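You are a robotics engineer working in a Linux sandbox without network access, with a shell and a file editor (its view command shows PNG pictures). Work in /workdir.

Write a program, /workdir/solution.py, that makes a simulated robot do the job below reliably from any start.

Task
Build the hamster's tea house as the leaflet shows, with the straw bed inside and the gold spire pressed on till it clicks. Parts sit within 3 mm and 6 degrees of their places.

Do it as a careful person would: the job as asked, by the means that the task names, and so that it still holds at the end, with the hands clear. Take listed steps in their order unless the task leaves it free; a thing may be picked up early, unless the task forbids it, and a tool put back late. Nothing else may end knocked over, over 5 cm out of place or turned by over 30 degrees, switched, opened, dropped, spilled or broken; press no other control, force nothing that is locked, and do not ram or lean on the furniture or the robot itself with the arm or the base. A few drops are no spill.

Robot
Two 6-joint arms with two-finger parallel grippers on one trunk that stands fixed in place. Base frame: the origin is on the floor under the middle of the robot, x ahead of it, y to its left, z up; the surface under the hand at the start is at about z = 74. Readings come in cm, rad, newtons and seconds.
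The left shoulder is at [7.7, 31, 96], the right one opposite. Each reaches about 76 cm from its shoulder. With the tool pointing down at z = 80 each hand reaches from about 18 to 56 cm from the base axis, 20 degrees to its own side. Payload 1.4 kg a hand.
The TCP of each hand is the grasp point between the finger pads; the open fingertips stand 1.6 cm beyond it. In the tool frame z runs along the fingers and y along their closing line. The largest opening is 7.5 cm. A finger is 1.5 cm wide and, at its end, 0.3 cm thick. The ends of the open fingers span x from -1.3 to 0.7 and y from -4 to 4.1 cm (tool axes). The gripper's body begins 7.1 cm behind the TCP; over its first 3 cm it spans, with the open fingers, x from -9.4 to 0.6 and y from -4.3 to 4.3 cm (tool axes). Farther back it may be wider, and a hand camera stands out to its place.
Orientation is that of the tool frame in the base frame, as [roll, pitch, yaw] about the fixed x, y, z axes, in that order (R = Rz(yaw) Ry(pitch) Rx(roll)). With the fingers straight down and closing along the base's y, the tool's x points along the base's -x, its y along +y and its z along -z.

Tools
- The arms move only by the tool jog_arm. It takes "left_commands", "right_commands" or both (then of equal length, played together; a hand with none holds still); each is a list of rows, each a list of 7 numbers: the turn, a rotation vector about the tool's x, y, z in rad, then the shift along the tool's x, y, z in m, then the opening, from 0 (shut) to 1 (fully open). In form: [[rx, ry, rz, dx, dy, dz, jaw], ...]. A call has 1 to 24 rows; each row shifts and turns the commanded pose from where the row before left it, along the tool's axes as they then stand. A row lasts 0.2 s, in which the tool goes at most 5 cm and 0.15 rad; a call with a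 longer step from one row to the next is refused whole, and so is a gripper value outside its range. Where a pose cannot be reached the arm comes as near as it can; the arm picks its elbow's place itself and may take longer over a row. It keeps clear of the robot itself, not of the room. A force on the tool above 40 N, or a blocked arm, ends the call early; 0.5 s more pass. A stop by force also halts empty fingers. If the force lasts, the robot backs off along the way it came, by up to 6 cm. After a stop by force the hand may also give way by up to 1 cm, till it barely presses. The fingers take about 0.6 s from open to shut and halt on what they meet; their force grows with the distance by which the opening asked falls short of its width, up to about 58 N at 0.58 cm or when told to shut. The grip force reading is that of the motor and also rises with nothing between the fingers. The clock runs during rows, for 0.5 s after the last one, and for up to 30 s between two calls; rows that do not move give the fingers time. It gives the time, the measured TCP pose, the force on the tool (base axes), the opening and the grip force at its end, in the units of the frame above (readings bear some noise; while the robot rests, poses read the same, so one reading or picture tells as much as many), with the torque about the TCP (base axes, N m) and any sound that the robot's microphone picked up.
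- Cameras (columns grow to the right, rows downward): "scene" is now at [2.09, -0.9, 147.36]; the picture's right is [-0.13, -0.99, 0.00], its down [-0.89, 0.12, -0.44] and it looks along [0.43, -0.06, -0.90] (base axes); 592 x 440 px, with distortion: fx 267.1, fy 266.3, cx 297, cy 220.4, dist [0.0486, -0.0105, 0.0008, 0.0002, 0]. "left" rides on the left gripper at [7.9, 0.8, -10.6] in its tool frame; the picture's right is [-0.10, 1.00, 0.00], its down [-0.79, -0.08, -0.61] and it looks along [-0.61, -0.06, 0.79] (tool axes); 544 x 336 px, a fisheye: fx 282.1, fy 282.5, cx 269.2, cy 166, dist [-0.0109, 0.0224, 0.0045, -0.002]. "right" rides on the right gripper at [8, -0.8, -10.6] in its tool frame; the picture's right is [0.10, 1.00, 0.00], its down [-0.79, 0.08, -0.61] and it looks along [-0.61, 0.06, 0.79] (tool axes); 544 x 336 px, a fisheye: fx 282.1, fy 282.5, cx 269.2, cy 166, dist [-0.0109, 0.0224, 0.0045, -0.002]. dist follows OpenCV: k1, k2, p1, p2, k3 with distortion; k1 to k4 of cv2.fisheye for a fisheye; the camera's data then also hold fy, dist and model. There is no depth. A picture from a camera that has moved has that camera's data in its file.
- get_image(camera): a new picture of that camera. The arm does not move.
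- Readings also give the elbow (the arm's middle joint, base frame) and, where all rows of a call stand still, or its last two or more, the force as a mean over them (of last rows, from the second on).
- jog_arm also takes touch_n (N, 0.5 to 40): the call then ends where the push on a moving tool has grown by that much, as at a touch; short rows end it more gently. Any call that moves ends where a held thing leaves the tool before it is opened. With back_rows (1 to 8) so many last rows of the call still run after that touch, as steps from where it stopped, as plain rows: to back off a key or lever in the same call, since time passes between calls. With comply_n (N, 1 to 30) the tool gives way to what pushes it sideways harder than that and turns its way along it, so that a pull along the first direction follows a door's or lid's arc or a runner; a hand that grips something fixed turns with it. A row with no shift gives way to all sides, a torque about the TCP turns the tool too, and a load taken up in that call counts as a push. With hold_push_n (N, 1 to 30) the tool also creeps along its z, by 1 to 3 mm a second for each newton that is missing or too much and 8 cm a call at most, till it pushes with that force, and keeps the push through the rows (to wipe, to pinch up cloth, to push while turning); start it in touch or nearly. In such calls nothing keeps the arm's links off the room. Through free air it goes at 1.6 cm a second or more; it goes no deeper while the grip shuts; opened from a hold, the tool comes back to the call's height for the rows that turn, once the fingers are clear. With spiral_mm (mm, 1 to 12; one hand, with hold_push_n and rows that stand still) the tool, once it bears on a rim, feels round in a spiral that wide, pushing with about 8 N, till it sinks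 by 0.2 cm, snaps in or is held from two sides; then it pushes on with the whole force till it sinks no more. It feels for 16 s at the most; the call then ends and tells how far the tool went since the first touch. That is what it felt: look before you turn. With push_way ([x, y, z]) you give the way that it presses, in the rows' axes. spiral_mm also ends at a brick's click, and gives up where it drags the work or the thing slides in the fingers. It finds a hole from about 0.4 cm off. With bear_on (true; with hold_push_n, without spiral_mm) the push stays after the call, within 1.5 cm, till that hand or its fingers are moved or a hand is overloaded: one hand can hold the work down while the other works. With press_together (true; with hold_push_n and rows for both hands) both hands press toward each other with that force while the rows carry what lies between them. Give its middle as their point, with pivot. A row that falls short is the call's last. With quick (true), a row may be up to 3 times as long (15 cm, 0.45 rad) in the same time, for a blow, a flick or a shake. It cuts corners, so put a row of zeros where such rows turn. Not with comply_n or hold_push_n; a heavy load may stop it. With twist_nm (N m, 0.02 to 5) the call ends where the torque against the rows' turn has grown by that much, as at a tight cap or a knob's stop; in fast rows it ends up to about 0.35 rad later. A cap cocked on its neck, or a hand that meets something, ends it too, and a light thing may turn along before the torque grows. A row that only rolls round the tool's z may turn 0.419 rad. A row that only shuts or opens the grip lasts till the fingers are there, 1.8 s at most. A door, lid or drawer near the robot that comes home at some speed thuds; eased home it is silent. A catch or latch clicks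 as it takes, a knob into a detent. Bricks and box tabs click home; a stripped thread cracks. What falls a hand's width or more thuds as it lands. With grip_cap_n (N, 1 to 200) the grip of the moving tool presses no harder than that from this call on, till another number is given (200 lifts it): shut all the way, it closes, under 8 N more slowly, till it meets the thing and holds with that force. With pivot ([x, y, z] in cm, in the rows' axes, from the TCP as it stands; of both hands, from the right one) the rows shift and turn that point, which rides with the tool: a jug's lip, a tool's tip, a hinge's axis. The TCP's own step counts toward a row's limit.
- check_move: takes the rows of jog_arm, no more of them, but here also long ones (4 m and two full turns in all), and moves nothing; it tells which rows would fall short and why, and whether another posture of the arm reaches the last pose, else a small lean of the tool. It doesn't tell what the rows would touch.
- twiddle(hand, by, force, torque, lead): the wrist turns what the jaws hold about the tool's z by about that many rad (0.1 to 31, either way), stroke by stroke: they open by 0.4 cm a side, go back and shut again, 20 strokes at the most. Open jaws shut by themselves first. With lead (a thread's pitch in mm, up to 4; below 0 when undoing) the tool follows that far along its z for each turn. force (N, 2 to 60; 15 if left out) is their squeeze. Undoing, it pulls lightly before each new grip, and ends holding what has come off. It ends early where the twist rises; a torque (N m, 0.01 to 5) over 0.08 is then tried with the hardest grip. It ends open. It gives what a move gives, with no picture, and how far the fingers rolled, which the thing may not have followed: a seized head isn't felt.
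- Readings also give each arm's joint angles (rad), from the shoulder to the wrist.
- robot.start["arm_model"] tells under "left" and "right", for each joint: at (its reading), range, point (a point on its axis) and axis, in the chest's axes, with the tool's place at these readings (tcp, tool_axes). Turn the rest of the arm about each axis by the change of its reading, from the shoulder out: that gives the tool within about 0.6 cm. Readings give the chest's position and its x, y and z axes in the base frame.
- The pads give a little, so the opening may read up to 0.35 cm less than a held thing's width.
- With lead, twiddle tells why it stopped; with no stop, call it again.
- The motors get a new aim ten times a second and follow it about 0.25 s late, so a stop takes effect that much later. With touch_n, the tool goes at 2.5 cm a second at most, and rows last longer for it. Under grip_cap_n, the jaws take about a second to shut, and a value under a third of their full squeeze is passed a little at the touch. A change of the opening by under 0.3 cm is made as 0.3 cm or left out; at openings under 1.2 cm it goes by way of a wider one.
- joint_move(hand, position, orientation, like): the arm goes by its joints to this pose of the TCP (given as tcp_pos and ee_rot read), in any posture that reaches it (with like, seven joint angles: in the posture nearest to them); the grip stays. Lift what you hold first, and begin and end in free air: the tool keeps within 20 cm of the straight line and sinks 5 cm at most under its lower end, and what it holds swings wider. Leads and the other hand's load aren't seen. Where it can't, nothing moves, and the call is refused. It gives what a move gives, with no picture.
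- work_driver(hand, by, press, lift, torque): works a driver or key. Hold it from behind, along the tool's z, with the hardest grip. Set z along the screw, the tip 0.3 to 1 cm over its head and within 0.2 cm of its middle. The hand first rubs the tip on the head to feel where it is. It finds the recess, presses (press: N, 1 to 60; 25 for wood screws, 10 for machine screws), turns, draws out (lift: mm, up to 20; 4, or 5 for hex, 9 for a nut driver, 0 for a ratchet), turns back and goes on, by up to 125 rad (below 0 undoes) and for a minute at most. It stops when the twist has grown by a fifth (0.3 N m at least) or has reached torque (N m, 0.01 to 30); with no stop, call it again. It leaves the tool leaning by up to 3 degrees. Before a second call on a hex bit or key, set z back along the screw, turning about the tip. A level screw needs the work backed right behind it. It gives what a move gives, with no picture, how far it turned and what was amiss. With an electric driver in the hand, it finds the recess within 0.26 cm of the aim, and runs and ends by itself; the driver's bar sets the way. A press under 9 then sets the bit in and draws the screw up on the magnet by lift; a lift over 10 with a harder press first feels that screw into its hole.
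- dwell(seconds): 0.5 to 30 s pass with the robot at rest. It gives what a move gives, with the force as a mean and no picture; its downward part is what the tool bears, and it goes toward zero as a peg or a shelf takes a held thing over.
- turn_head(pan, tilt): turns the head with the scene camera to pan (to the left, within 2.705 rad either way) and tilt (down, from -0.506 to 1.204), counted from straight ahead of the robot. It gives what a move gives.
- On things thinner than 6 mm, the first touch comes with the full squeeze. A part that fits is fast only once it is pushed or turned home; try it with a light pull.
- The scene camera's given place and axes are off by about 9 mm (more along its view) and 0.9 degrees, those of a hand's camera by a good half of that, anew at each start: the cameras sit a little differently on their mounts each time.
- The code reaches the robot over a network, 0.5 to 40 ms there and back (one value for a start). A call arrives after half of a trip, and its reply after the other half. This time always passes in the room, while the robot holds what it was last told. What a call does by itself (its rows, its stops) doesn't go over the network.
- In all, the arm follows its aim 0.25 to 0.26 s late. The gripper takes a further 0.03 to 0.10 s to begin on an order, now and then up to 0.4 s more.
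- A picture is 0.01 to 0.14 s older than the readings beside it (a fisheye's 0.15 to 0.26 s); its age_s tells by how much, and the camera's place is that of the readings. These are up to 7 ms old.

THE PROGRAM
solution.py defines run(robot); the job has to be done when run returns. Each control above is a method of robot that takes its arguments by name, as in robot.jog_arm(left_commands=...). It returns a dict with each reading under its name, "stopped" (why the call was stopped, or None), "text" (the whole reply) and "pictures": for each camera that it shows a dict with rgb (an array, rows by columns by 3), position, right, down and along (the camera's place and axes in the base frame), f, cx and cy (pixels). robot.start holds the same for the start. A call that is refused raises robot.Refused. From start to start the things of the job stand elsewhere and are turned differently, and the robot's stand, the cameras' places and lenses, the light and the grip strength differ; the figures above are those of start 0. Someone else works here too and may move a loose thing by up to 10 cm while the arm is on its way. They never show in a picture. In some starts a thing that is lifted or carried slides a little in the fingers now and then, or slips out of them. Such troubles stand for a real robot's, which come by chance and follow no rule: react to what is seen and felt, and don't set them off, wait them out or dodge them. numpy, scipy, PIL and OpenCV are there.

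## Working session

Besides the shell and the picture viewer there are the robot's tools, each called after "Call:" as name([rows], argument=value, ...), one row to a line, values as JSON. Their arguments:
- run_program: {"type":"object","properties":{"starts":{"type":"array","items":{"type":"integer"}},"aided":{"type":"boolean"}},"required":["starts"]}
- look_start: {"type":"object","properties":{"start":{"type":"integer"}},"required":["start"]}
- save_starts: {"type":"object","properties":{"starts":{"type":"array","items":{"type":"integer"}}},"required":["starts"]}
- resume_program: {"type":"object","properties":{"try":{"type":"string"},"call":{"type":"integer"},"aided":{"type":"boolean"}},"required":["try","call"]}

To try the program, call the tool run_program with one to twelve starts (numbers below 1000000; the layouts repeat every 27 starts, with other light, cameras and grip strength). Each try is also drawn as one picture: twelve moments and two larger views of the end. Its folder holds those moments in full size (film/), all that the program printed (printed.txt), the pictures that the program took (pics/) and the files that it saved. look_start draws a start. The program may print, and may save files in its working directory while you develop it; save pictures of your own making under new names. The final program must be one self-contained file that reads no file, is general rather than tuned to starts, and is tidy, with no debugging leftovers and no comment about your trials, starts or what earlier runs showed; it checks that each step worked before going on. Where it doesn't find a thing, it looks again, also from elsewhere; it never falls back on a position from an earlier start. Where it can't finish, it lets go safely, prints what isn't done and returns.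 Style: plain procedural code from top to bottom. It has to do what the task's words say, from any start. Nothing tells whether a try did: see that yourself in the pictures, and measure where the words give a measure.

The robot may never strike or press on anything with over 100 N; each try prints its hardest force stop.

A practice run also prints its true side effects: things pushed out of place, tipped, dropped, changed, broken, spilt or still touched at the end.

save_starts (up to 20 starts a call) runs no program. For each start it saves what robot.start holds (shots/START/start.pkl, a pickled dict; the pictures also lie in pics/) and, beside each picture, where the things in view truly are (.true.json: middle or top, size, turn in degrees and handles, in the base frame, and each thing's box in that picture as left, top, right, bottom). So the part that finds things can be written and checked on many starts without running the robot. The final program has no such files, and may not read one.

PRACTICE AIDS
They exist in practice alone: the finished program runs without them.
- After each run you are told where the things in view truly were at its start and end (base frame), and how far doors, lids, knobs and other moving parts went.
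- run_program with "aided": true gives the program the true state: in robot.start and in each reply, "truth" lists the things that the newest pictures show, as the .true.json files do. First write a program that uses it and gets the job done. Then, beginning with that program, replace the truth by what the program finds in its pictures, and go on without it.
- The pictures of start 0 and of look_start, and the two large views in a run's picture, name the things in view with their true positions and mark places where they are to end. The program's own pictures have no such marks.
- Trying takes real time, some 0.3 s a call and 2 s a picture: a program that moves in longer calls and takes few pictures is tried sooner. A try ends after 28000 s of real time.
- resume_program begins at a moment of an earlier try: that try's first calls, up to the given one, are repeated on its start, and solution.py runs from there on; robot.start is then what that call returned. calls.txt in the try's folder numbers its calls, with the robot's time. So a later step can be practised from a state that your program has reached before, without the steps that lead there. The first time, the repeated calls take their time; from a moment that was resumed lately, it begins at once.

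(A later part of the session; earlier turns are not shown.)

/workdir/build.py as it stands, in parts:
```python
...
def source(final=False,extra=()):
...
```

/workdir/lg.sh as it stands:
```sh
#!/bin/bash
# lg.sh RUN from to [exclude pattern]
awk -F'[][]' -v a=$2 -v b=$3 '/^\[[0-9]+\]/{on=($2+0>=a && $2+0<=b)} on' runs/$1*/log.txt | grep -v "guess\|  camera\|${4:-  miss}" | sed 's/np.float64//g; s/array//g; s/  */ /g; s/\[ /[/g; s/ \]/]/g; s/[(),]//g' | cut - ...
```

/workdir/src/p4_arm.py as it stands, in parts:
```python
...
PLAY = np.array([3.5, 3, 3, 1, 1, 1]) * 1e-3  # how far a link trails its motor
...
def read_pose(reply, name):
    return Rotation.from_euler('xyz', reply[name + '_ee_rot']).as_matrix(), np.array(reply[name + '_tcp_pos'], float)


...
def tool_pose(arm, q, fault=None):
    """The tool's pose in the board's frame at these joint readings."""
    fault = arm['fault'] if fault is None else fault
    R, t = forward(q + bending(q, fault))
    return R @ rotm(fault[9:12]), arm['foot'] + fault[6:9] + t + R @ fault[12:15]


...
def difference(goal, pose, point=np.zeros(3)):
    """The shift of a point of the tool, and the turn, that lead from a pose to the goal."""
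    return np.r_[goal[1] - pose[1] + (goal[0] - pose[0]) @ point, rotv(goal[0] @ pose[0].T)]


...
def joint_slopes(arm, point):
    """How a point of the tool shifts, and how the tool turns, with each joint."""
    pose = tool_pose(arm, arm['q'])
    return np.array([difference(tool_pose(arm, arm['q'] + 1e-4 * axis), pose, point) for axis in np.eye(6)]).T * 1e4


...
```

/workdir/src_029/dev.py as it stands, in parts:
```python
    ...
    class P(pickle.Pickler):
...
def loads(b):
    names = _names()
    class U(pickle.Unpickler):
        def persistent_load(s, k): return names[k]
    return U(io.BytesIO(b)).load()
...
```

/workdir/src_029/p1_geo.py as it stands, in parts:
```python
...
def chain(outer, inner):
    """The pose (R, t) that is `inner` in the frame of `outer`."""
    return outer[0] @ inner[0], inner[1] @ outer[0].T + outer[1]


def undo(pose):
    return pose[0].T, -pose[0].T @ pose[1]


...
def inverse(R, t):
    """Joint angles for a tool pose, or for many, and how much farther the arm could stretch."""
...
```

```bash
cd /workdir && ./lg.sh 029_start23 885 965 'miss \|widen\|follow\|guess' 170 | head -60; echo; ./lg.sh 029_start26 590 672 'miss \|widen\|follow\|guess' 170 | head -60
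```

```text
[886] look ['right' 0.78 [-0.04 -0.55 -0.37 -0.41 0.45 -0.42]]
[886] part wide roof 0.77 [-0.1 0.05 -0.01 -0.07 0.24 -0.16] t [6.01 -20.1 0.22] r [-0.5 1. 179.1]
[895] gap 3.91 force 30.00
[898] watch t [-26.01 7.75 27.21] r [17.9 136.2 -7.]
[903] look ['right' 0.74 [-0.38 0.41 -0.36 0.12 0.19 1.08] 'left' 0.75 [0.03 0.04 -0.06 -0.09 0.03 0.16]]
[903] part wide roof 0.67 [0.28 0.01 0.29 -0.41 0.45 0.09] t [0.56 0.67 9.62] r [-2.5 -0.1 -177.8]
[903] line up False 0 [0.98 -0.59 -0.41 0.44 -1.91 -2.13]
[914] look ['right' 0.72 [-0.02 -0.01 0.14 0.09 -0.06 0.23] 'left' 0.76 [0.  -0.01 -0.02 -0.  -0.02 0.01]]
[914] part wide roof 0.66 [-0.01 0. -0.01 -0.01 -0.06 -0.08] t [1.44 0.16 9.26] r [1.5 1.5 -179.5]
[914] line up False 1 [0.13 -0.07 -0.06 -0.56 0.64 -0.47]
[925] look ['right' 0.65 [0.36 -0.42 -0.2  -0.14 0.11 -0.52] 'left' 0.77 [-0.  0.  -0.02 -0.  -0.02 0.]]
[925] part wide roof 0.66 [0. 0. -0. 0.01 0. -0.02] t [1.93 -0.47 8.84] r [-1.7 -0.9 179.5]
[925] line up False 2 [-0.35 0.55 0.36 -0.21 0.74 0.54]
[930] look ['right' 0.74 [-0.33 0.44 0.01 0.16 -0.04 0.54] 'left' 0.77 [0.  -0.01 -0.  0.  -0.01 0.]]
[930] part wide roof 0.63 [0. 0. 0. -0.01 0.03 0.01] t [1.1 0.42 8.9] r [1.5 1.9 -179.3]
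[930] line up False 3 [0.47 -0.33 0.3 -0.8 0.64 -0.72]
[945] look ['right' 0.69 [0.27 -0.33 0.24 0.19 -0.32 -0.45] 'left' 0.77 [-0.  0.  -0.02 0.02 -0.04 -0.01]]
[945] part wide roof 0.70 [-0.09 -0. -0.09 0.09 0.42 -0.13] t [1.8 -0.19 9.98] r [-1.1 -2.4 179.9]
[945] line up False 4 [-0.23 0.28 -0.78 -1.14 0.38 0.05]
[950] look ['right' 0.76 [-0.33 0.25 -0.33 -0.34 0.31 0.43] 'left' 0.77 [-0.  -0.01 0.01 -0.02 -0.02 0.]]
[950] part wide roof 0.66 [0. 0. -0. 0.06 -0.01 0.] t [1.19 0.37 9.01] r [1. 0.8 -179.4]
[950] line up False 5 [0.38 -0.29 0.19 -0.15 0.32 -0.56]
[962] look ['right' 0.69 [0.38 -0.33 0.1  0.11 -0.1  -0.5] 'left' 0.77 [-0.  0.  -0.  -0.  -0.01 0.01]]
[962] part wide roof 0.70 [0.1 -0. 0.11 0.11 0.46 -0.17] t [1.96 -0.29 9.09] r [-0.4 -1.1 179.7]
[962] TROUBLE the wide roof cannot be lined up
[965] look ['right' 0.52 [-0.05 -0.02 -0.08 -0.04 -0.06 0.03]]
[965] part wide roof 0.70 [-0. 0. 0.01 0.02 0.06 0.01] t [1.64 -0.63 10.51] r [0.9 0.4 179.7]

[591] look ['left' 0.87 [0.03 -0.  -0.09 -0.04 -0.02 -0.] 'right' 0.69 [0.01 -0.01 -0.01 -0.01 -0.01 0.01]]
[591] part wall 0.69 [0.01 -0. 0. 0.03 0.15 0.01] t [-0.59 21.43 1.17] r [0.4 -0.2 0.3]
[591] line up False 1 [-0. 0.02 0.29 -0.57 -0.4 -0.34]
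[598] look ['left' 0.87 [-0.05 0.01 -0.03 0.07 0.14 -0.03] 'right' 0.7 [0.01 -0.  -0.01 0.01 -0.01 -0.01]]
[598] part wall 0.62 [0. -0. -0. 0.03 0.15 0.01] t [-0.73 21.48 1.25] r [0.7 0. 0.3]
[598] line up False 2 [0.14 -0.03 0.21 -0.82 -0.67 -0.35]
[598] lower 1.25 [-0.07 0.02 -1.25 -0.66 -0.03 -0.34] F [-0.7 0.0 0.0]
[599] lower 1.23 [-0.09 0.05 -1.23 -0.65 0.02 -0.31] F [0.5 -0.3 -0.2]
[600] lower 1.03 [-0. 0.05 -1.03 -0.72 -0.25 -0.28] F [-1.8 0.6 -0.1]
[601] lower 0.86 [0.07 0.03 -0.86 -0.77 -0.46 -0.28] F [-0.5 0.4 0.6]
[602] lower 0.76 [0.09 0.02 -0.76 -0.8 -0.53 -0.28] F [-2.5 1.1 0.6]
[603] lower 0.72 [0.06 0.03 -0.72 -0.78 -0.47 -0.28] F [1.2 -0.4 -1.3]
[604] lower 0.59 [-0.03 0.04 -0.59 -0.79 -0.32 -0.27] F [0.5 -0.5 1.5]
[605] lower 0.56 [-0.06 0.04 -0.56 -0.78 -0.27 -0.27] F [-2.9 1.3 1.4]
[606] lower 0.31 [0.05 0.02 -0.31 -0.86 -0.58 -0.27] F [-2.6 0.5 1.1]
[607] lower 0.01 [0.05 0.02 -0.01 -0.88 -0.65 -0.27] F [-3.6 1.1 2.9]
[610] look ['left' 0.87 [0.  0.05 0.04 0.02 -0.03 0.04] 'right' 0.71 [0.01 -0.01 -0.  0.01 -0.01 -0.01]]
[610] part wall 0.61 [0. 0. 0. 0. 0.06 0.01] t [-0.84 21.54 0.04] r [1. 0.6 0.3]
[610] lowered 0.04 [0.04 -0.04 -0.04 -0.96 -0.63 -0.3]
[616] look ['left' 0.86 [0.11 -0.03 0.17 -0.06 -0.23 0.01] 'right' 0.69 [0.01 -0.01 -0.01 -0.01 0.  -0.02]]
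[616] part wall 0.95 [-0.01 -0.01 -0.01 0.36 0.24 -0.05] t [-0.81 21.49 -0.01] r [0.4 0.2 -0.1]
[616] placed 0.95 [0.01 0.01 0.01 -0.36 -0.24 0.05]
[616] plan left 11.85 open 2.56 lean 52.14 t [-0.78 21.73 6.4] r [96.1 -96. 46.7] to t [5.7 0. 5.7] r [0. 0. 0.] 2.7 4.5
[622] look ['left' 0.81 [0.13 0.12 0.23 -1.21 -0.27 0.5]]
[622] part wall 0.70 [-0. 0.01 0. -0.16 -0.13 0.13] t [-0.81 21.5 -0.01] r [0.2 0.1 0.1]
[625] look ['left' 0.82 [-0.09 -0.03 -0.13 -0.01 0.21 -0.09]]
[625] part wall 0.67 [0. -0.01 0. -0.19 -0.04 0.03] t [-0.81 21.49 -0.01] r [0. 0.1 0.1]
[630] gap 0.30 force 31.80
[633] watch t [-8.89 -4.65 23.2] r [-19.3 146.5 5.6]
[638] look ['left' 0.8 [-0.07 -0.27 0.08 0.08 -0.23 -0.26] 'right' 0.77 [0.4  -0.34 0.26 0.34 -0.33 -0.73]]
[638] part wall 0.79 [0.03 -0.02 -0.02 -0.21 0.09 0.42] t [5.64 -0.36 10.69] r [-0.1 -1. -1.1]
[638] line up True 0 [0.06 0.36 -0.89 0.06 1.04 1.06]
[643] look ['left' 0.81 [0.18 0.4  -0.15 0.12 0.17 0.53] 'right' 0.79 [-0.02 -0.02 -0.02 -0.05 0.09 0.01]]
[643] part wall 0.85 [-0.03 0. -0.02 0.03 0.05 0.04] t [5.78 0.38 9.76] r [0.1 0.7 0.2]
[643] line up True 1 [-0.08 -0.38 0.04 -0.12 -0.65 -0.24]
[649] look ['left' 0.79 [-0.2  -0.36 0.01 -0.03 0.06 -0.4] 'right' 0.79 [-0.01 0.01 0.01 0.  0.01 -0.01]]
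[649] part wall 0.80 [0. -0. 0.01 -0. 0.21 0.1] t [5.52 -0.33 9.86] r [-0.5 0.5 -0.5]
[649] line up True 2 [0.18 0.33 -0.06 0.51 -0.54 0.52]
[654] look ['left' 0.82 [0.14 0.39 0.13 0.09 -0.05 0.38] 'right' 0.78 [-0.  0.  0.01 0.  0.01 0.]]
[654] part wall 0.84 [-0.01 -0. -0.03 0.05 0.09 0.04] t [5.68 0.51 9.77] r [0.1 0.5 0.3]
[654] line up True 3 [0.02 -0.51 0.03 -0.11 -0.45 -0.33]
[660] look ['left' 0.81 [-0.15 -0.37 0.03 -0.09 -0.05 -0.4] 'right' 0.79 [-0.01 0.01 0.  -0.  -0.  0.]]
[660] part wall 0.78 [-0. -0. 0.05 -0.03 -0.68 0.04] t [5.55 -0.29 9.64] r [-0. -0.2 -0.6]
[660] line up True 4 [0.15 0.29 0.16 0.01 0.15 0.55]
[664] look ['left' 0.82 [0.15 0.34 0.01 0.07 -0.05 0.41] 'right' 0.79 [0.  0.  -0.  0.01 0.  0.01]]
[664] part wall 0.84 [0. -0. -0.02 0.06 0.5 0.08] t [5.75 0.43 9.62] r [-0.4 -0.1 0.2]
[664] line up True 5 [-0.05 -0.43 0.18 0.41 0.06 -0.25]
[669] look ['left' 0.8 [-0.16 -0.4  -0.14 -0.01 -0.03 -0.44] 'right' 0.78 [-0.  0.01 0.  -0.01 -0.  0.]]
[669] part wall 0.84 [-0.04 -0. 0.04 -0.03 0.24 -0.07] t [5.48 -0.52 9.49] r [-0.3 -0. -0.3]
[669] TROUBLE the wall cannot be lined up
[672] look ['left' 0.78 [0.  0.  -0.05 0.01 0.01 -0.01]]
[672] part wall 0.67 [0.05 0. -0.02 -0.08 0.58 0.08] t [5.47 -0.58 11.97] r [-0.9 0.1 -0.5]
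```

```bash
cd /workdir && grep "=====" runs/029_start25/log.txt | tail -3; ./lg.sh 029_start25 975 1565 'miss \|widen\|follow\|guess\|look \|lower \|line up\|drawn' 190 | head -130
```

```text
[911] ===== step 13 pointed roof robot t 1136.00 real 1548.96 cpu 140.65
[978] ===== step 14 spire robot t 1223.10 real 1695.24 cpu 152.43
[1564] ===== end robot t 2311.90 real 5973.54 cpu 2990.13
[978] part pointed roof 0.78 [0.07 -0.06 0.02 0.55 -0.08 -0.07] t [1.55 -0.1 11.72] r [0.4 0. 0.6]
[978] placed 0.78 [-0.07 0.06 -0.02 -0.55 0.08 0.07]
[978] ===== step 14 spire robot t 1223.10 real 1695.24 cpu 152.43
[984] find spire 0.67 t [-6.09 -11.22 0.73] r [-85.7 57. 85.7]
[984] plan left 2.23 open 1.10 lean 11.46 t [-6.22 -10.9 2.68] r [-94.3 -141.7 -9.5] to t [-6.09 -11.22 0.73] r [-85.7 57. 85.7] 
[991] part spire 0.62 [0.01 0.07 -0.01 -0. 0.03 -0.37] t [-6.09 -11.15 0.73] r [-85.4 57.3 85.4]
[994] part spire 0.81 [-0.01 -0.02 -0. -0. 0.02 -0.32] t [-6.11 -11.18 0.72] r [-85.2 57.5 85.2]
[1006] astride [0.06 -0.05 -0.08 -0.01 -0. 0.] [1.6 -2.7 1.5]
[1041] part spire 0.76 [0.64 0.32 -0.01 0.01 0.05 -3.82] t [-6.22 -11.16 0.72] r [-82.4 59.8 82.5]
[1041] find spire 0.86 t [-6.26 -11.19 0.71] r [-81.2 60.7 81.4]
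[1048] find spire 0.69 t [-6.21 -11.16 0.71] r [-81.7 60.4 81.8]
[1048] plan left 2.20 open 1.10 lean 11.46 t [-6.31 -10.83 2.65] r [-101.2 -137.2 -10.2] to t [-6.21 -11.16 0.71] r [-81.7 60.4 81.8] 
[1055] part spire 0.75 [-0.01 -0.04 -0. 0.01 0.03 0.3] t [-6.22 -11.2 0.7] r [-81.8 60.2 82.1]
[1058] part spire 0.73 [0. -0.02 -0. 0.01 0.02 -0.4] t [-6.23 -11.22 0.7] r [-81.5 60.4 81.8]
[1079] astride [0.01 0.05 -0.3 -0.02 0.01 0.01] [-3.2 2.0 1.4]
[1113] part spire 0.62 [-0.03 0.77 -0.03 0.1 0.2 7.96] t [-6.71 -10.58 0.66] r [-87. 55.7 87.6]
[1113] find spire 0.82 t [-6.71 -10.58 0.66] r [-86.9 55.8 87.6]
[1120] find spire 0.72 t [-6.63 -10.52 0.66] r [-88. 54.9 88.6]
[1120] plan right 0.06 open 0.70 lean 0.00 t [-6.92 -9.94 2.79] r [-153. 94.8 0.] to t [-6.63 -10.52 0.66] r [-88. 54.9 88.6] 
[1125] part spire 0.61 [-0.06 -0.02 0. -0.01 0. -1.56] t [-6.73 -10.56 0.66] r [-86.9 55.9 87.5]
[1128] part spire 0.50 [-0.32 0.69 0. 0.02 0.04 -0.66] t [-7.06 -9.88 0.66] r [-86.4 56.3 87.1]
[1128] find spire 0.57 t [-7.06 -9.88 0.66] r [-86.5 56.2 87.2]
[1133] find spire 0.71 t [-6.63 -10.5 0.66] r [-87.1 55.7 87.8]
[1133] plan right 0.06 open 0.70 lean 0.00 t [-6.91 -9.91 2.79] r [-152. 96.4 0.] to t [-6.63 -10.5 0.66] r [-87.1 55.7 87.8] 
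[1138] part spire 0.69 [-0.07 -0.07 -0. -0.03 -0. 0.24] t [-6.7 -10.56 0.66] r [-87.3 55.5 88.]
[1141] part spire 0.73 [-0.01 0.01 -0. -0.02 0.01 -0.21] t [-6.72 -10.55 0.66] r [-87.2 55.7 87.8]
[1166] astride [0.16 0.19 -0.11 0.01 -0.01 0.01] [0.1 -0.2 1.2]
[1190] part spire 0.67 [0.2 0.03 -0. -0.02 0. -0.64] t [-7.17 -10.83 0.66] r [-86.7 56.1 87.4]
[1190] find spire 0.73 t [-7.17 -10.82 0.65] r [-86.7 56.1 87.4]
[1195] find spire 0.70 t [-7.07 -10.8 0.65] r [-87.7 55.3 88.3]
[1195] plan left 0.00 open 0.70 lean 0.00 t [-7.36 -10.22 2.78] r [-95.4 -152.6 0.] to t [-7.07 -10.8 0.65] r [-87.7 55.3 88.3] 
[1201] part spire 0.82 [-0.07 0.03 -0.01 0.06 0.02 -1.17] t [-7.17 -10.79 0.64] r [-86.8 56. 87.5]
[1204] part spire 0.79 [0. -0.01 -0.01 0.02 0.03 0.03] t [-7.16 -10.8 0.63] r [-86.8 56. 87.6]
[1222] astride [0.05 0.03 -0.04 0.02 -0.03 -0.01] [-0.2 -0.4 0.7]
[1245] part spire 0.88 [0.08 0.35 -0.01 0.03 0.06 -2.32] t [-7.77 -10.78 0.62] r [-85.1 57.4 86.]
[1245] find spire 0.77 t [-7.78 -10.78 0.61] r [-84.9 57.5 86.]
[1252] find spire 0.72 t [-7.39 -10.7 0.61] r [-93.8 49.4 94.7]
[1252] plan left 0.00 open 0.70 lean 0.00 t [-7.76 -10.17 2.74] r [83.1 159.6 -0.] to t [-7.39 -10.7 0.61] r [-93.8 49.4 94.7] 
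[1258] part spire 0.78 [-0.1 0.08 -0. 0.01 -0.01 -9.87] t [-7.72 -10.76 0.61] r [-87. 55.9 87.8]
[1264] find spire 0.78 t [-7.43 -10.65 0.61] r [-96. 47.4 96.6]
[1264] plan right 9.83 open 1.95 lean 22.41 t [-8.28 -9.54 1.81] r [150.3 -73.2 29.4] to t [-8.36 -11.79 0.19] r [3.9 14.6 -29.8] 0 0
[1269] part spire 0.70 [0.08 0. -0. -0.37 -0.02 -14.37] t [-7.69 -10.85 0.61] r [-86.2 57.3 86.6]
[1274] find spire 0.72 t [-7.71 -10.74 1.06] r [-103.8 64.3 75.9]
[1274] plan left 0.00 open 0.70 lean 0.00 t [-7.99 -10.19 2.87] r [-94.8 -153. 0.] to t [-7.71 -10.74 1.06] r [-103.8 64.3 75.9] 
[1280] part spire 0.75 [-0. 0.07 -0.01 -0.02 0. -1.93] t [-7.76 -10.69 1.05] r [-102.3 65.8 74.7]
[1283] part spire 0.83 [0.02 -0.05 -0. -0.01 0.04 -0.66] t [-7.76 -10.75 1.05] r [-101.8 66.3 74.4]
[1296] astride [0.04 -0.04 -0. -0.01 -0.01 0.] [-1.3 0.8 -1.2]
[1316] part spire 0.72 [0.16 0.18 -0.01 -0.03 0.03 0.16] t [-8.22 -10.88 1.04] r [-101.9 66.3 74.5]
[1316] find spire 0.75 t [-8.22 -10.88 1.03] r [-101.9 66.3 74.6]
[1322] find spire 0.73 t [-8.2 -10.92 1.03] r [-103.5 64.8 75.7]
[1322] plan left 2.20 open 1.10 lean 11.46 t [-8.34 -10.64 2.65] r [-90. -144.3 -9.] to t [-8.2 -10.92 1.03] r [-103.5 64.8 75.7] 
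[1329] part spire 0.62 [0.04 0.02 -0. -0. -0.02 -1.34] t [-8.19 -10.91 1.03] r [-102.4 65.8 74.9]
[1332] part spire 0.75 [0.01 -0.02 -0.01 -0.06 -0.03 -0.72] t [-8.21 -10.94 1.02] r [-101.9 66.4 74.5]
[1351] astride [-0.02 0.24 -0.13 0. -0.01 0.] [2.8 -3.7 1.2]
[1379] part spire 0.54 [0. 0.35 -0. -0. 0.07 4.88] t [-8.71 -10.84 1.02] r [-105.8 62.7 77.4]
[1379] find spire 0.80 t [-8.65 -10.78 1.01] r [-107.6 60.8 78.7]
[1386] find spire 0.68 t [-8.65 -10.72 1.01] r [-107.8 60.6 78.9]
[1386] plan left 0.00 open 0.70 lean 0.00 t [-8.97 -10.19 2.82] r [-87.9 -157.1 0.] to t [-8.65 -10.72 1.01] r [-107.8 60.6 78.9] 
[1392] part spire 0.75 [-0.04 0. -0. -0.02 -0. -0.35] t [-8.69 -10.72 1.01] r [-107.5 60.9 78.7]
[1395] part spire 0.88 [-0. -0.03 -0.01 -0.02 0.03 -1.07] t [-8.72 -10.76 1.] r [-106.7 61.7 78.1]
[1418] astride [-0.07 0.01 -0.04 -0.01 -0.01 -0.01] [0.8 0.0 1.2]
[1437] part spire 0.87 [0.32 -0.13 -0. -0.01 0.07 1.55] t [-8.96 -11.24 0.99] r [-107.9 60.5 79.1]
[1437] find spire 0.85 t [-8.94 -11.25 0.99] r [-108. 60.4 79.3]
[1443] find spire 0.75 t [-8.95 -11.27 0.73] r [-91. 52.2 90.9]
[1443] plan right 7.07 open 3.70 lean 22.56 t [-9.65 -10.06 1.93] r [144.3 -82.8 28.8] to t [-8.36 -15.79 0.19] r [3.9 14.6 -29.8] 0 0
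[1448] part spire 0.72 [-0.03 -0.06 0. -0.04 0.01 0.38] t [-8.97 -11.32 0.74] r [-91.3 52. 91.2]
[1451] part spire 0.69 [0.09 -0. -0. -0.06 0.03 -0.39] t [-8.88 -11.33 0.73] r [-91. 52.4 90.9]
[1459] gap 1.39 force 31.80
[1465] part spire 0.78 [-0.13 -0. 0.11 0.04 -0.51 -0.09] t [-8.08 -16.07 2.21] r [3.2 14.4 -29.9]
[1475] part spire 0.93 [-0.47 0.49 -0.04 -0.11 0.05 -0.5] t [-8.54 -15.46 -0.04] r [-0.1 0.2 -30.5]
[1475] find spire 0.95 t [-8.6 -15.43 -0.05] r [-0.1 0.2 -30.6]
[1475] plan left 0.01 open 3.70 lean 14.98 t [-8.74 -15.17 1.96] r [84.1 144. -11.3] to t [1.55 -0.13 15.92] r [0.4 0. 0.6] 0.9 0
[1482] part spire 0.86 [-0.06 0.03 -0. 0.14 -0.21 0.1] t [-8.66 -15.39 -0.05] r [0.1 0. -30.5]
[1482] find spire 0.94 t [-8.66 -15.38 -0.05] r [0.2 -0.2 -30.8]
[1485] part spire 0.87 [-0.01 0.06 -0. -0.03 -0.02 -0.14] t [-8.67 -15.33 -0.06] r [0.2 -0.3 -31.]
[1492] gap 1.41 force 33.50
[1495] watch t [-7.92 -17.01 26.16] r [-65.6 113.6 32.2]
[1501] part spire 0.62 [0.2 0.01 0.28 -0.35 -0.01 0.1] t [1.19 -0.36 18.76] r [-0.1 -0.5 0.5]
[1505] part spire 0.45 [0.01 0. -0. -0.03 0.05 0.01] t [1.39 -0.06 17.11] r [0.6 0.1 0.6]
[1518] part spire 0.64 [0.01 -0.01 0. -0.39 0.24 0.11] t [1.57 -0.26 17.5] r [0.3 -0.6 0.5]
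[1526] part spire 0.69 [-0.01 -0.01 -0. -0.06 0.1 0.02] t [1.47 -0.14 17.16] r [0.9 -0.1 0.6]
[1530] part spire 0.69 [-0. -0.01 0. -0.06 0.09 0.01] t [1.6 -0.16 17.17] r [1. -0.3 0.7]
[1544] part spire 0.70 [0. -0. 0.01 -0.08 0.11 0.02] t [1.52 -0.12 16.02] r [1.2 0. 0.7]
[1544] lowered 0.09 [0.03 -0.02 -0.09 -0.73 0.08 -0.23]
[1544] lowest 0.68
[1545] press 4 0.08 [0.05 -0.02 -0.08 -0.75 0.04 -0.23] F [1.2 -0.2 5.9] False
[1546] press 6 0.03 [0.07 -0.04 -0.03 -0.78 0. -0.23] F [1.1 -0.6 10.6] False
[1547] press 8 0.03 [0.07 -0.04 -0.03 -0.78 0. -0.23] F [3.6 -1.3 12.8] False
[1548] press 10 -0.02 [0.09 -0.05 0.02 -0.83 -0.11 -0.23] F [2.0 -0.5 15.6] False
[1549] press 12 -0.03 [0.11 -0.06 0.03 -0.86 -0.14 -0.2] F [-1.1 1.0 14.7] False
[1550] press 14 -0.10 [0.17 -0.09 0.1 -0.93 -0.27 -0.17] F [0.6 -0.3 18.6] False
[1551] press 16 -0.16 [0.17 -0.09 0.16 -0.96 -0.34 -0.16] F [-1.6 -0.4 21.2] False
[1552] press 18 -0.21 [0.18 -0.09 0.21 -0.99 -0.41 -0.16] F [-1.1 0.5 21.1] False
[1553] press 20 -0.35 [0.3 -0.16 0.35 -1.12 -0.67 -0.15] F [-1.8 0.5 23.8] False
[1554] press 22 -0.62 [0.32 -0.16 0.62 -1.25 -0.93 -0.15] F [1.5 -0.8 25.3] True
[1561] part spire 0.81 [-0.03 0.03 -0.06 0.13 -0.15 -0.04] t [1.52 -0.1 15.86] r [0.6 -0.1 0.4]
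[1561] placed 0.81 [0.03 -0.03 0.06 -0.13 0.15 0.04]
[1564] ===== end robot t 2311.90 real 5973.54 cpu 2990.13
```

```bash
cd /workdir && cat > bl.py <<'EOF'
import glob,pickle,sys
import numpy as np, build
exec(build.source())
from scipy.optimize import least_squares
for d in sorted(glob.glob('runs/029*')+glob.glob('runs/028*')):
    rec=pickle.load(open(d+'/rec.pkl','rb')); looks=pickle.load(open(d+'/looks.pkl','rb'))
    ck=loads(open(sorted(glob.glob(d+'/ck_*'))[-1],'rb').read())
    R_={n:(name,k,r) for n,name,k,r in rec}
    for arm in ck['arms']:
        h=arm['name']; ns=[n for n in sorted(R_) if isinstance(R_[n][2],dict) and h+'_tcp_pos' in R_[n][2]]
        M=np.array([inverse(*(lambda p:(p[0],p[1]-arm['foot']))(read_pose(R_[n][2],h)))[0] for n in ns]); idx={n:i for i,n in enumerate(ns)}
        obs=[]
        for n,views,_,_ in looks:
            if n<25: continue
            for j,v in enumerate(views):
                m=n-len(views)+1+j
                if R_[m][0]=='get_image' and R_[m][1]['camera']==h:
                    obs.append((idx[m] if m in idx else idx[max(k for k in ns if k<m)],chain(v,undo((arm['eye']['R'],arm['eye']['t'])))))
        pairs=[(a,b) for a,b in zip(obs,obs[1:]) if 0.002<np.abs(M[a[0]]-M[b[0]]).max()<0.08 and b[0]-a[0]<20]
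        def res(p):
            play=np.abs(p)*1e-3; Q=M.copy()
            for i in range(1,len(M)): Q[i]=np.clip(Q[i-1],M[i]-play,M[i]+play)
            return np.concatenate([(difference(b[1],tool_pose(arm,Q[b[0]]))-difference(a[1],tool_pose(arm,Q[a[0]])))*[1,1,1,15,15,15] for a,b in pairs])
        if len(pairs)<10: continue
        x=least_squares(res,PLAY*1e3,loss='soft_l1',f_scale=0.05,diff_step=0.1,max_nfev=12)
        rms=lambda r:np.sqrt((r.reshape(-1,6)[:,:3]**2).sum(1).mean())
        print(d[5:],h,len(pairs),np.abs(x.x).round(1),'rms %.3f -> %.3f'%(rms(res(PLAY*1e3)),rms(x.fun)),flush=True)
EOF
timeout 560 python3 bl.py
```

```text
028_start100 left 36 [0.  0.3 0.4 0.5 0.1 0.7] rms 0.229 -> 0.058
028_start100 right 52 [0.5 0.3 0.4 0.5 0.4 0.8] rms 0.212 -> 0.058
028_start114 left 33 [0.  0.4 0.5 0.3 0.6 0.4] rms 0.227 -> 0.071
028_start114 right 31 [0.6 0.5 0.7 0.6 0.2 1.4] rms 0.220 -> 0.091
028_start118 left 42 [0.  0.7 1.  0.5 0.3 1. ] rms 0.249 -> 0.069
028_start118 right 30 [0.  1.1 1.2 0.5 0.  0.3] rms 0.214 -> 0.063
028_start58 left 34 [0.  0.3 0.4 0.4 0.3 0.7] rms 0.224 -> 0.058
028_start58 right 24 [0.8 0.6 0.8 0.6 0.8 0.6] rms 0.237 -> 0.101
028_start62 left 49 [1.1 0.4 0.5 0.6 1.3 1. ] rms 0.240 -> 0.094
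028_start62 right 29 [0.8 0.3 0.6 0.7 0.6 0.5] rms 0.225 -> 0.094
028_start65 left 38 [0.9 0.1 0.  0.3 0.5 0.7] rms 0.242 -> 0.081
028_start65 right 32 [1.  0.1 0.1 0.  0.1 0.4] rms 0.208 -> 0.098
028_start75 left 64 [0.  0.5 1.2 0.8 0.  0.3] rms 0.274 -> 0.080
028_start75 right 25 [0.  0.3 0.6 0.6 0.5 0.8] rms 0.197 -> 0.069
028_start78 left 33 [0.8 0.2 0.2 0.  0.  0.8] rms 0.230 -> 0.075
028_start78 right 263 [2.3 2.1 0.4 0.4 0.3 1.2] rms 0.143 -> 0.089
028_start83 left 70 [0.1 0.6 0.6 0.3 0.4 0.7] rms 0.222 -> 0.101
028_start83 right 29 [0.  0.3 0.2 0.2 0.1 0.2] rms 0.270 -> 0.091
028_start90 left 42 [0.  0.3 0.7 0.8 0.4 1. ] rms 0.257 -> 0.073
028_start90 right 57 [0.  0.1 0.  0.1 0.9 1.1] rms 0.279 -> 0.093
028_start94 left 43 [0.1 0.3 0.6 0.7 0.3 1.1] rms 0.234 -> 0.071
028_start94 right 29 [0.1 0.6 0.9 0.9 0.2 1. ] rms 0.267 -> 0.079
029_start14 left 42 [1.2 0.2 0.1 0.2 0.3 0.7] rms 0.199 -> 0.068
029_start14 right 31 [0.9 0.2 0.2 0.  0.7 1. ] rms 0.186 -> 0.080
029_start15 left 35 [0.  0.2 0.5 0.8 0.1 0.7] rms 0.298 -> 0.077
029_start15 right 47 [0.  0.4 0.9 0.9 0.2 0.6] rms 0.267 -> 0.127
029_start16 left 43 [0.  0.4 0.5 0.4 0.2 0.5] rms 0.265 -> 0.081
029_start16 right 22 [0.  0.1 0.6 0.4 0.2 0.4] rms 0.303 -> 0.086
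029_start17 left 50 [0.  0.3 0.4 0.3 0.1 0.4] rms 0.212 -> 0.066
029_start17 right 22 [0.  0.3 0.5 0.5 0.6 0.5] rms 0.266 -> 0.060
029_start20 left 35 [0.  0.2 0.4 0.3 0.3 0.9] rms 0.225 -> 0.070
029_start20 right 36 [0.  0.3 0.4 0.4 0.  0.6] rms 0.246 -> 0.059
029_start22 left 34 [0.6 0.  0.1 0.4 0.5 0.6] rms 0.266 -> 0.072
029_start22 right 18 [0.  0.3 0.2 0.4 0.7 0.9] rms 0.211 -> 0.064
029_start23 left 48 [0.1 0.2 0.3 0.3 0.  0.3] rms 0.248 -> 0.088
029_start23 right 23 [0.  0.2 0.2 0.3 0.3 0.9] rms 0.348 -> 0.114
029_start25 left 54 [0.  0.3 0.6 0.5 0.  0.7] rms 0.265 -> 0.081
029_start25 right 19 [0.2 0.2 0.  0.1 0.3 0.4] rms 0.327 -> 0.092
029_start26 left 54 [0.  0.2 0.3 0.2 0.2 0.8] rms 0.278 -> 0.054
029_start26 right 23 [0.  0.8 1.8 1.1 0.5 1. ] rms 0.285 -> 0.085
029_start62 left 30 [0.3 0.1 0.6 0.7 0.  0.9] rms 0.296 -> 0.113
029_start62 right 45 [0.  0.2 0.2 0.4 0.6 0.7] rms 0.233 -> 0.098
029_start78 left 23 [0.8 0.2 0.2 0.2 0.  1. ] rms 0.204 -> 0.085
029_start78 right 16 [10.   0.   1.8  1.   0.8  1.2] rms 0.114 -> 0.044
029_start90 left 46 [0.1 0.  0.  0.1 0.5 0.5] rms 0.247 -> 0.062
029_start90 right 32 [0.  0.1 0.2 0.3 0.2 0.4] rms 0.244 -> 0.065
```

```bash
cd /workdir && ls runs/*/looks.pkl | cut -d/ -f2 | tr '\n' ' '; sed -i "s#sorted(glob.glob('runs/029\*')+glob.glob('runs/028\*'))#[f[:-10] for f in sorted(glob.glob('runs/*/looks.pkl')) if f[5:8]<'028']#; s#        if len(pairs)<10#        if len(pairs)<8#" bl.py && sed -i 's/^    ck=loads(\(.*\))$/    try: ck=loads(\1)\n    except Exception as e: print(d,e); continue/' bl.py && timeout 560 python3 bl.py; grep -n "PLAY" src_018/*.py src_024/*.py | head
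```

```text
017_start27 017_start28 017_start29 017_start30 017_start32 017_start34 017_start35 017_start36 017_start38 017_start39 017_start40 017_start45 018_start56 018_start59 018_start61 018_start63 018_start66 018_start67 023_start60 023_start64 023_start73 024_start60 024_start73 025_start60 025_start73 025_start87 025_start91 027_start60 027_start73 027_start87 027_start91 028_start100 028_start114 028_start118 028_start55 028_start58 028_start62 028_start65 028_start75 028_start78 028_start83 028_start90 028_start94 029_start14 029_start15 029_start16 029_start17 029_start20 029_start22 029_start23 029_start25 029_start26 029_start62 029_start78 029_start90 017_start27 left 38 [0.  0.3 0.  0.1 0.3 0.7] rms 0.223 -> 0.058
017_start27 right 33 [0.  0.3 0.5 0.4 0.4 0.6] rms 0.207 -> 0.073
017_start28 left 33 [0.4 0.7 0.4 0.3 0.  0.5] rms 0.243 -> 0.081
017_start28 right 24 [0.  0.2 0.1 0.1 0.5 0.4] rms 0.233 -> 0.067
017_start29 left 84 [0.6 0.7 0.7 0.5 0.3 0.9] rms 0.214 -> 0.073
017_start29 right 31 [0.5 0.3 0.3 0.2 0.9 0.3] rms 0.127 -> 0.052
017_start30 left 39 [0.  0.  0.2 0.4 0.4 1. ] rms 0.212 -> 0.048
017_start30 right 33 [0.  0.3 0.7 0.6 0.8 0.8] rms 0.181 -> 0.052
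017_start32 left 79 [1.1 0.  0.  0.  0.1 0.8] rms 0.212 -> 0.086
017_start32 right 14 [0.3 9.9 2.2 3.  5.1 1.4] rms 0.043 -> 0.026
017_start34 left 57 [0.1 0.  0.  0.2 0.5 0.8] rms 0.268 -> 0.100
017_start34 right 21 [17.8  3.6  1.9  2.   2.7  1.3] rms 0.067 -> 0.045
017_start35 left 38 [0.4 0.  0.  0.  0.4 0.5] rms 0.208 -> 0.101
017_start35 right 27 [0.5 0.5 0.5 1.  0.7 1.5] rms 0.205 -> 0.072
017_start36 left 52 [0.5 0.  0.  0.2 2.9 1.6] rms 0.137 -> 0.062
017_start36 right 131 [0.6 0.7 1.7 0.7 0.3 0.6] rms 0.166 -> 0.077
017_start38 left 47 [1.  0.1 0.  0.2 0.3 0.8] rms 0.212 -> 0.063
017_start38 right 46 [0.2 0.4 0.4 0.5 0.3 0.7] rms 0.176 -> 0.073
017_start40 left 62 [0.  0.1 0.1 0.  0.3 0.5] rms 0.253 -> 0.062
017_start40 right 31 [0.2 0.3 0.6 0.7 0.1 0.9] rms 0.207 -> 0.056
017_start45 left 39 [0.4 0.  0.  0.1 0.1 0.7] rms 0.200 -> 0.064
017_start45 right 27 [0.  0.1 0.4 0.3 0.1 0.3] rms 0.189 -> 0.060
018_start56 left 104 [0.  0.2 0.3 0.5 0.4 0.9] rms 0.270 -> 0.081
018_start56 right 49 [0.  0.1 0.2 0.3 0.5 0.8] rms 0.161 -> 0.044
018_start59 left 53 [0.8 0.4 0.6 0.6 0.2 0.8] rms 0.215 -> 0.084
018_start59 right 25 [1.3 0.5 0.4 0.4 1.7 0.6] rms 0.171 -> 0.089
018_start61 left 43 [0.  0.1 0.3 0.4 0.1 0.3] rms 0.226 -> 0.047
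018_start61 right 35 [0.9 0.7 1.  0.9 0.1 0.8] rms 0.171 -> 0.066
018_start63 left 59 [0.  0.  0.1 0.1 0.4 0.3] rms 0.245 -> 0.109
018_start63 right 25 [0.  0.3 0.4 0.4 0.1 0.3] rms 0.197 -> 0.060
018_start66 left 45 [0.  0.  0.2 0.2 0.3 0.4] rms 0.261 -> 0.081
018_start66 right 36 [0.1 0.4 0.4 0.5 0.  0.5] rms 0.227 -> 0.067
018_start67 left 83 [1.3 0.  0.1 0.1 0.7 0.6] rms 0.222 -> 0.104
018_start67 right 44 [0.6 0.2 0.2 0.4 0.4 0.8] rms 0.234 -> 0.085
025_start91 left 8 [1.1 0.3 0.6 0.8 0.4 0.7] rms 0.261 -> 0.088
027_start60 right 9 [0.9 0.  0.4 0.5 0.9 0.8] rms 0.241 -> 0.058
027_start73 right 9 [0.9 0.7 0.  0.  1.5 1.5] rms 0.232 -> 0.064
027_start87 right 8 [0.8 0.2 1.6 1.1 0.9 1. ] rms 0.343 -> 0.119
027_start91 left 9 [0.  0.  0.7 0.3 0.2 0.5] rms 0.237 -> 0.080
src_018/p4_arm.py:4:PLAY = np.array([3.5, 3, 3, 1, 1, 1]) * 1e-3  # how far a link trails its motor
src_018/p4_arm.py:92:        arm['q'] = np.clip(arm['q'], arm['motor'] - PLAY, arm['motor'] + PLAY)
src_018/p4_arm.py:218:    step = np.abs(arm['q'] + step + way * PLAY - before) * np.abs(way)
src_024/p4_arm.py:4:PLAY = np.array([3.5, 3, 3, 1, 1, 1]) * 1e-3  # how far a link trails its motor
src_024/p4_arm.py:96:        arm['q'] = np.clip(arm['q'], arm['motor'] - PLAY, arm['motor'] + PLAY)
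src_024/p4_arm.py:222:    step = np.abs(arm['q'] + step + way * PLAY - before) * np.abs(way)
```

```bash
cd /workdir && cat > bl2.py <<'EOF'
import glob,pickle,sys
import numpy as np, build
exec(build.source())
out=[]
for d in sorted(glob.glob('runs/029*')+glob.glob('runs/028*')):
    rec=pickle.load(open(d+'/rec.pkl','rb')); looks=pickle.load(open(d+'/looks.pkl','rb'))
    ck=loads(open(sorted(glob.glob(d+'/ck_*'))[-1],'rb').read())
    R_={n:(name,k,r) for n,name,k,r in rec}
    for arm in ck['arms']:
        h=arm['name']; ns=[n for n in sorted(R_) if isinstance(R_[n][2],dict) and h+'_tcp_pos' in R_[n][2]]
        M=np.array([inverse(*(lambda p:(p[0],p[1]-arm['foot']))(read_pose(R_[n][2],h)))[0] for n in ns]); idx={n:i for i,n in enumerate(ns)}
        obs=[]
        for n,views,_,_ in looks:
            if n<25: continue
            for j,v in enumerate(views):
                m=n-len(views)+1+j
                if R_[m][0]=='get_image' and R_[m][1]['camera']==h:
                    i=idx[m] if m in idx else idx[max(k for k in ns if k<m)]
                    pose=chain(v,undo((arm['eye']['R'],arm['eye']['t']))); arm['q']=M[i]
                    obs.append((i,m,difference(pose,tool_pose(arm,M[i])),joint_slopes(arm,np.zeros(3))))
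        out.append((d[5:],h,M,ns,obs))
pickle.dump(out,open('v/bl.pkl','wb'))
EOF
python3 bl2.py && cat > bl3.py <<'EOF'
import pickle,numpy as np
np.set_printoptions(precision=2,suppress=True,linewidth=200)
W=np.array([1,1,1,15,15,15])
D=pickle.load(open('v/bl.pkl','rb'))
def sides(M,w):
    Q=M.copy()
    for i in range(1,len(M)): Q[i]=np.clip(Q[i-1],M[i]-w,M[i]+w)
    return (M-Q)/w
for w in (0.3,0.6,1,2,3.5):
    tot=[];P=[];zero=[]
    for name,h,M,ns,obs in D:
        s=sides(M,w*1e-3)
        pairs=[(a,b) for a,b in zip(obs,obs[1:]) if 0.002<np.abs(M[a[0]]-M[b[0]]).max()<0.08 and b[0]-a[0]<20]
        if len(pairs)<15: continue
        A=np.vstack([-(b[3]*(s[b[0]]-s[a[0]]))*W[:,None]*1e-3 for a,b in pairs]); y=np.concatenate([(b[2]-a[2])*W for a,b in pairs])
        wt=np.ones(len(y))
        for _ in range(5):
            p=np.linalg.solve((A*wt[:,None]).T@A+1e-4*np.eye(6),(A*wt[:,None]).T@y); r=y-A@p; wt=1/(1+(r/0.05)**2)
        tot.append(np.median(np.linalg.norm(r.reshape(-1,6)[:,:3],axis=1))); zero.append(np.median(np.linalg.norm(y.reshape(-1,6)[:,:3],axis=1))); P.append(p)
        if w==1: print(name,h,len(pairs),p,round(zero[-1],3),round(tot[-1],3))
    print('w',w,'zero',np.mean(zero).round(3),'fit',np.mean(tot).round(3),np.median(P,0),np.std(P,0))
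EOF
python3 bl3.py
```

```text
w 0.3 zero 0.059 fit 0.056 [-0.13  0.11  0.07  0.15  0.21  0.4 ] [0.43 0.14 0.19 0.19 0.26 0.16]
w 0.6 zero 0.059 fit 0.055 [-0.13  0.15  0.14  0.17  0.23  0.48] [0.46 0.11 0.15 0.2  0.23 0.16]
028_start100 left 36 [-0.06  0.21  0.22  0.39  0.23  0.74] 0.042 0.04
028_start100 right 52 [0.27 0.22 0.17 0.21 0.19 0.83] 0.046 0.044
028_start114 left 33 [0.06 0.21 0.17 0.11 0.45 0.26] 0.049 0.053
028_start114 right 31 [0.91 0.32 0.31 0.34 0.01 0.92] 0.084 0.064
028_start118 left 42 [-0.46  0.39  0.23 -0.16 -0.06  0.72] 0.051 0.048
028_start118 right 30 [-0.07  0.37  0.26  0.23  0.01  0.35] 0.047 0.046
028_start58 left 34 [-0.5   0.25  0.26  0.43 -0.11  0.59] 0.048 0.043
028_start58 right 24 [0.14 0.2  0.21 0.21 0.6  0.59] 0.058 0.054
028_start62 left 49 [0.45 0.23 0.24 0.39 0.65 0.74] 0.071 0.068
028_start62 right 29 [0.05 0.41 0.4  0.62 0.55 0.53] 0.065 0.058
028_start65 left 38 [ 0.83  0.13 -0.11  0.15  0.4   0.68] 0.055 0.054
028_start65 right 32 [0.7  0.15 0.08 0.02 0.17 0.44] 0.056 0.044
028_start75 left 64 [-0.18  0.15  0.25  0.15 -0.02  0.26] 0.062 0.058
028_start75 right 25 [-0.81  0.19  0.11  0.23  0.31  0.57] 0.039 0.038
028_start78 left 33 [ 0.76  0.14  0.03  0.07 -0.11  0.53] 0.072 0.043
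028_start78 right 263 [1.23 0.62 0.36 0.36 0.31 0.92] 0.091 0.079
028_start83 left 70 [0.42 0.36 0.33 0.29 0.24 0.58] 0.067 0.065
028_start83 right 29 [-0.    0.25  0.08  0.06  0.34  0.32] 0.059 0.057
028_start90 left 42 [-0.34  0.16  0.1   0.15  0.    0.56] 0.044 0.046
028_start90 right 57 [-0.09  0.13  0.11  0.19  0.55  0.67] 0.063 0.06
028_start94 left 43 [-0.39  0.16  0.08  0.3   0.27  0.86] 0.053 0.048
028_start94 right 29 [-0.49  0.26  0.32  0.4   0.25  0.59] 0.06 0.052
029_start14 left 42 [0.91 0.29 0.09 0.13 0.24 0.69] 0.065 0.038
029_start14 right 31 [ 0.67  0.06 -0.13 -0.27  0.64  0.53] 0.069 0.058
029_start15 left 35 [-0.42  0.02 -0.    0.23  0.17  0.58] 0.059 0.05
029_start15 right 47 [-0.31  0.21  0.26  0.27  0.37  0.46] 0.06 0.052
029_start16 left 43 [-0.23  0.32  0.15  0.13  0.08  0.51] 0.064 0.062
029_start16 right 22 [-0.1   0.07 -0.05 -0.51  0.    0.6 ] 0.073 0.076
029_start17 left 50 [ 0.37  0.21  0.2   0.3  -0.16  0.47] 0.054 0.046
029_start17 right 22 [-0.46  0.17  0.11  0.06  0.44  0.57] 0.047 0.039
029_start20 left 35 [0.03 0.24 0.31 0.25 0.21 0.57] 0.055 0.061
029_start20 right 36 [-0.12  0.13  0.2   0.12  0.04  0.5 ] 0.051 0.044
029_start22 left 34 [0.61 0.03 0.05 0.39 0.54 0.6 ] 0.053 0.051
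029_start22 right 18 [-0.81  0.28  0.23  0.43  0.49  0.57] 0.038 0.031
029_start23 left 48 [0.23 0.24 0.2  0.11 0.08 0.23] 0.048 0.047
029_start23 right 23 [-0.44  0.17  0.14  0.3   0.06  0.85] 0.084 0.072
029_start25 left 54 [-0.54  0.46  0.18  0.26  0.07  0.4 ] 0.063 0.056
029_start25 right 19 [-0.82  0.19  0.14 -0.08 -0.08  0.4 ] 0.081 0.08
029_start26 left 54 [0.03 0.17 0.14 0.05 0.02 0.54] 0.044 0.045
029_start26 right 23 [-0.48  0.33  0.6   0.16  0.22  0.6 ] 0.072 0.069
029_start62 left 30 [ 0.11 -0.06  0.48  0.8   0.23  0.72] 0.085 0.082
029_start62 right 45 [0.29 0.25 0.08 0.27 0.48 0.4 ] 0.079 0.082
029_start78 left 23 [ 0.6   0.14  0.03  0.01 -0.33  0.5 ] 0.061 0.057
029_start78 right 16 [1.61 0.12 0.62 0.94 0.83 1.03] 0.056 0.036
029_start90 left 46 [0.16 0.18 0.17 0.17 0.54 0.57] 0.044 0.044
029_start90 right 32 [-0.36  0.01 -0.01  0.09  0.2   0.52] 0.039 0.036
w 1 zero 0.059 fit 0.054 [0.01 0.2  0.17 0.21 0.23 0.57] [0.55 0.12 0.15 0.24 0.25 0.17]
w 2 zero 0.059 fit 0.051 [-0.11  0.23  0.17  0.14  0.12  0.65] [0.68 0.2  0.22 0.22 0.29 0.26]
w 3.5 zero 0.059 fit 0.051 [-0.34  0.23  0.15  0.08  0.07  0.57] [0.78 0.21 0.2  0.24 0.32 0.39]
```

```bash
cd /workdir && cat > bl4.py <<'EOF'
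import pickle,numpy as np
np.set_printoptions(precision=2,suppress=True,linewidth=200)
D=pickle.load(open('v/bl.pkl','rb'))
for name,h,M,ns,obs in D:
    if (name,h) in (('029_start26','left'),):
        for a,b in zip(obs,obs[1:]):
            if 630<b[1]<672: print(b[1],'motor step (mrad)',((M[b[0]]-M[a[0]])*1e3).round(1),'moves tool',(b[3]@(M[b[0]]-M[a[0]]))[:3],'vision minus that',(b[2]-a[2])[:3])
EOF
python3 bl4.py; grep -ln "PLAY\|backlash" *.py | head -20; ls -la an*.py | head -30
```

```text
637 motor step (mrad) [-444.7  -41.8 -305.5 -220.1  -42.8  680.1] moves tool [ -0.6  -24.6   12.57] vision minus that [-0.11 -0.   -0.23]
642 motor step (mrad) [ 12.5  22.3 -10.4   9.   -0.6  13.4] moves tool [ 0.28  0.66 -0.91] vision minus that [0.02 0.03 0.  ]
648 motor step (mrad) [-11.3  -0.6   2.8  -4.8  -6.7   0.3] moves tool [-0.26 -0.64  0.07] vision minus that [-0.01  0.    0.02]
653 motor step (mrad) [ 11.9 -18.8  32.9 -13.9  12.4   0.4] moves tool [ 0.12  0.73 -0.09] vision minus that [ 0.01  0.01 -0.01]
659 motor step (mrad) [-11.6  -1.4  16.7 -28.2 -12.6   1.4] moves tool [-0.17 -0.7  -0.11] vision minus that [-0.03 -0.02 -0.  ]
663 motor step (mrad) [13.9 -3.6  8.2  0.9  0.9 -1.1] moves tool [ 0.2   0.75 -0.06] vision minus that [-0.   -0.01  0.03]
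668 motor step (mrad) [-18.4  -1.1   0.7  -8.5   7.5  10.8] moves tool [-0.25 -0.93 -0.05] vision minus that [-0.02 -0.02 -0.02]
bl.py
solution.py
-rw-r--r-- 1 agent agent 1808 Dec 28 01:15 an10.py
-rw-r--r-- 1 agent agent 1887 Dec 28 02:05 an11.py
-rw-r--r-- 1 agent agent  672 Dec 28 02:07 an12.py
-rw-r--r-- 1 agent agent 1809 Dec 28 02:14 an13.py
-rw-r--r-- 1 agent agent  497 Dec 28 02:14 an14.py
-rw-r--r-- 1 agent agent 1459 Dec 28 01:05 an4.py
-rw-r--r-- 1 agent agent  724 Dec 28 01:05 an5.py
-rw-r--r-- 1 agent agent 1417 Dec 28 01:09 an6.py
-rw-r--r-- 1 agent agent 1481 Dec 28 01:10 an7.py
-rw-r--r-- 1 agent agent 1299 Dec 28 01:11 an8.py
-rw-r--r-- 1 agent agent 1612 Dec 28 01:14 an9.py
```

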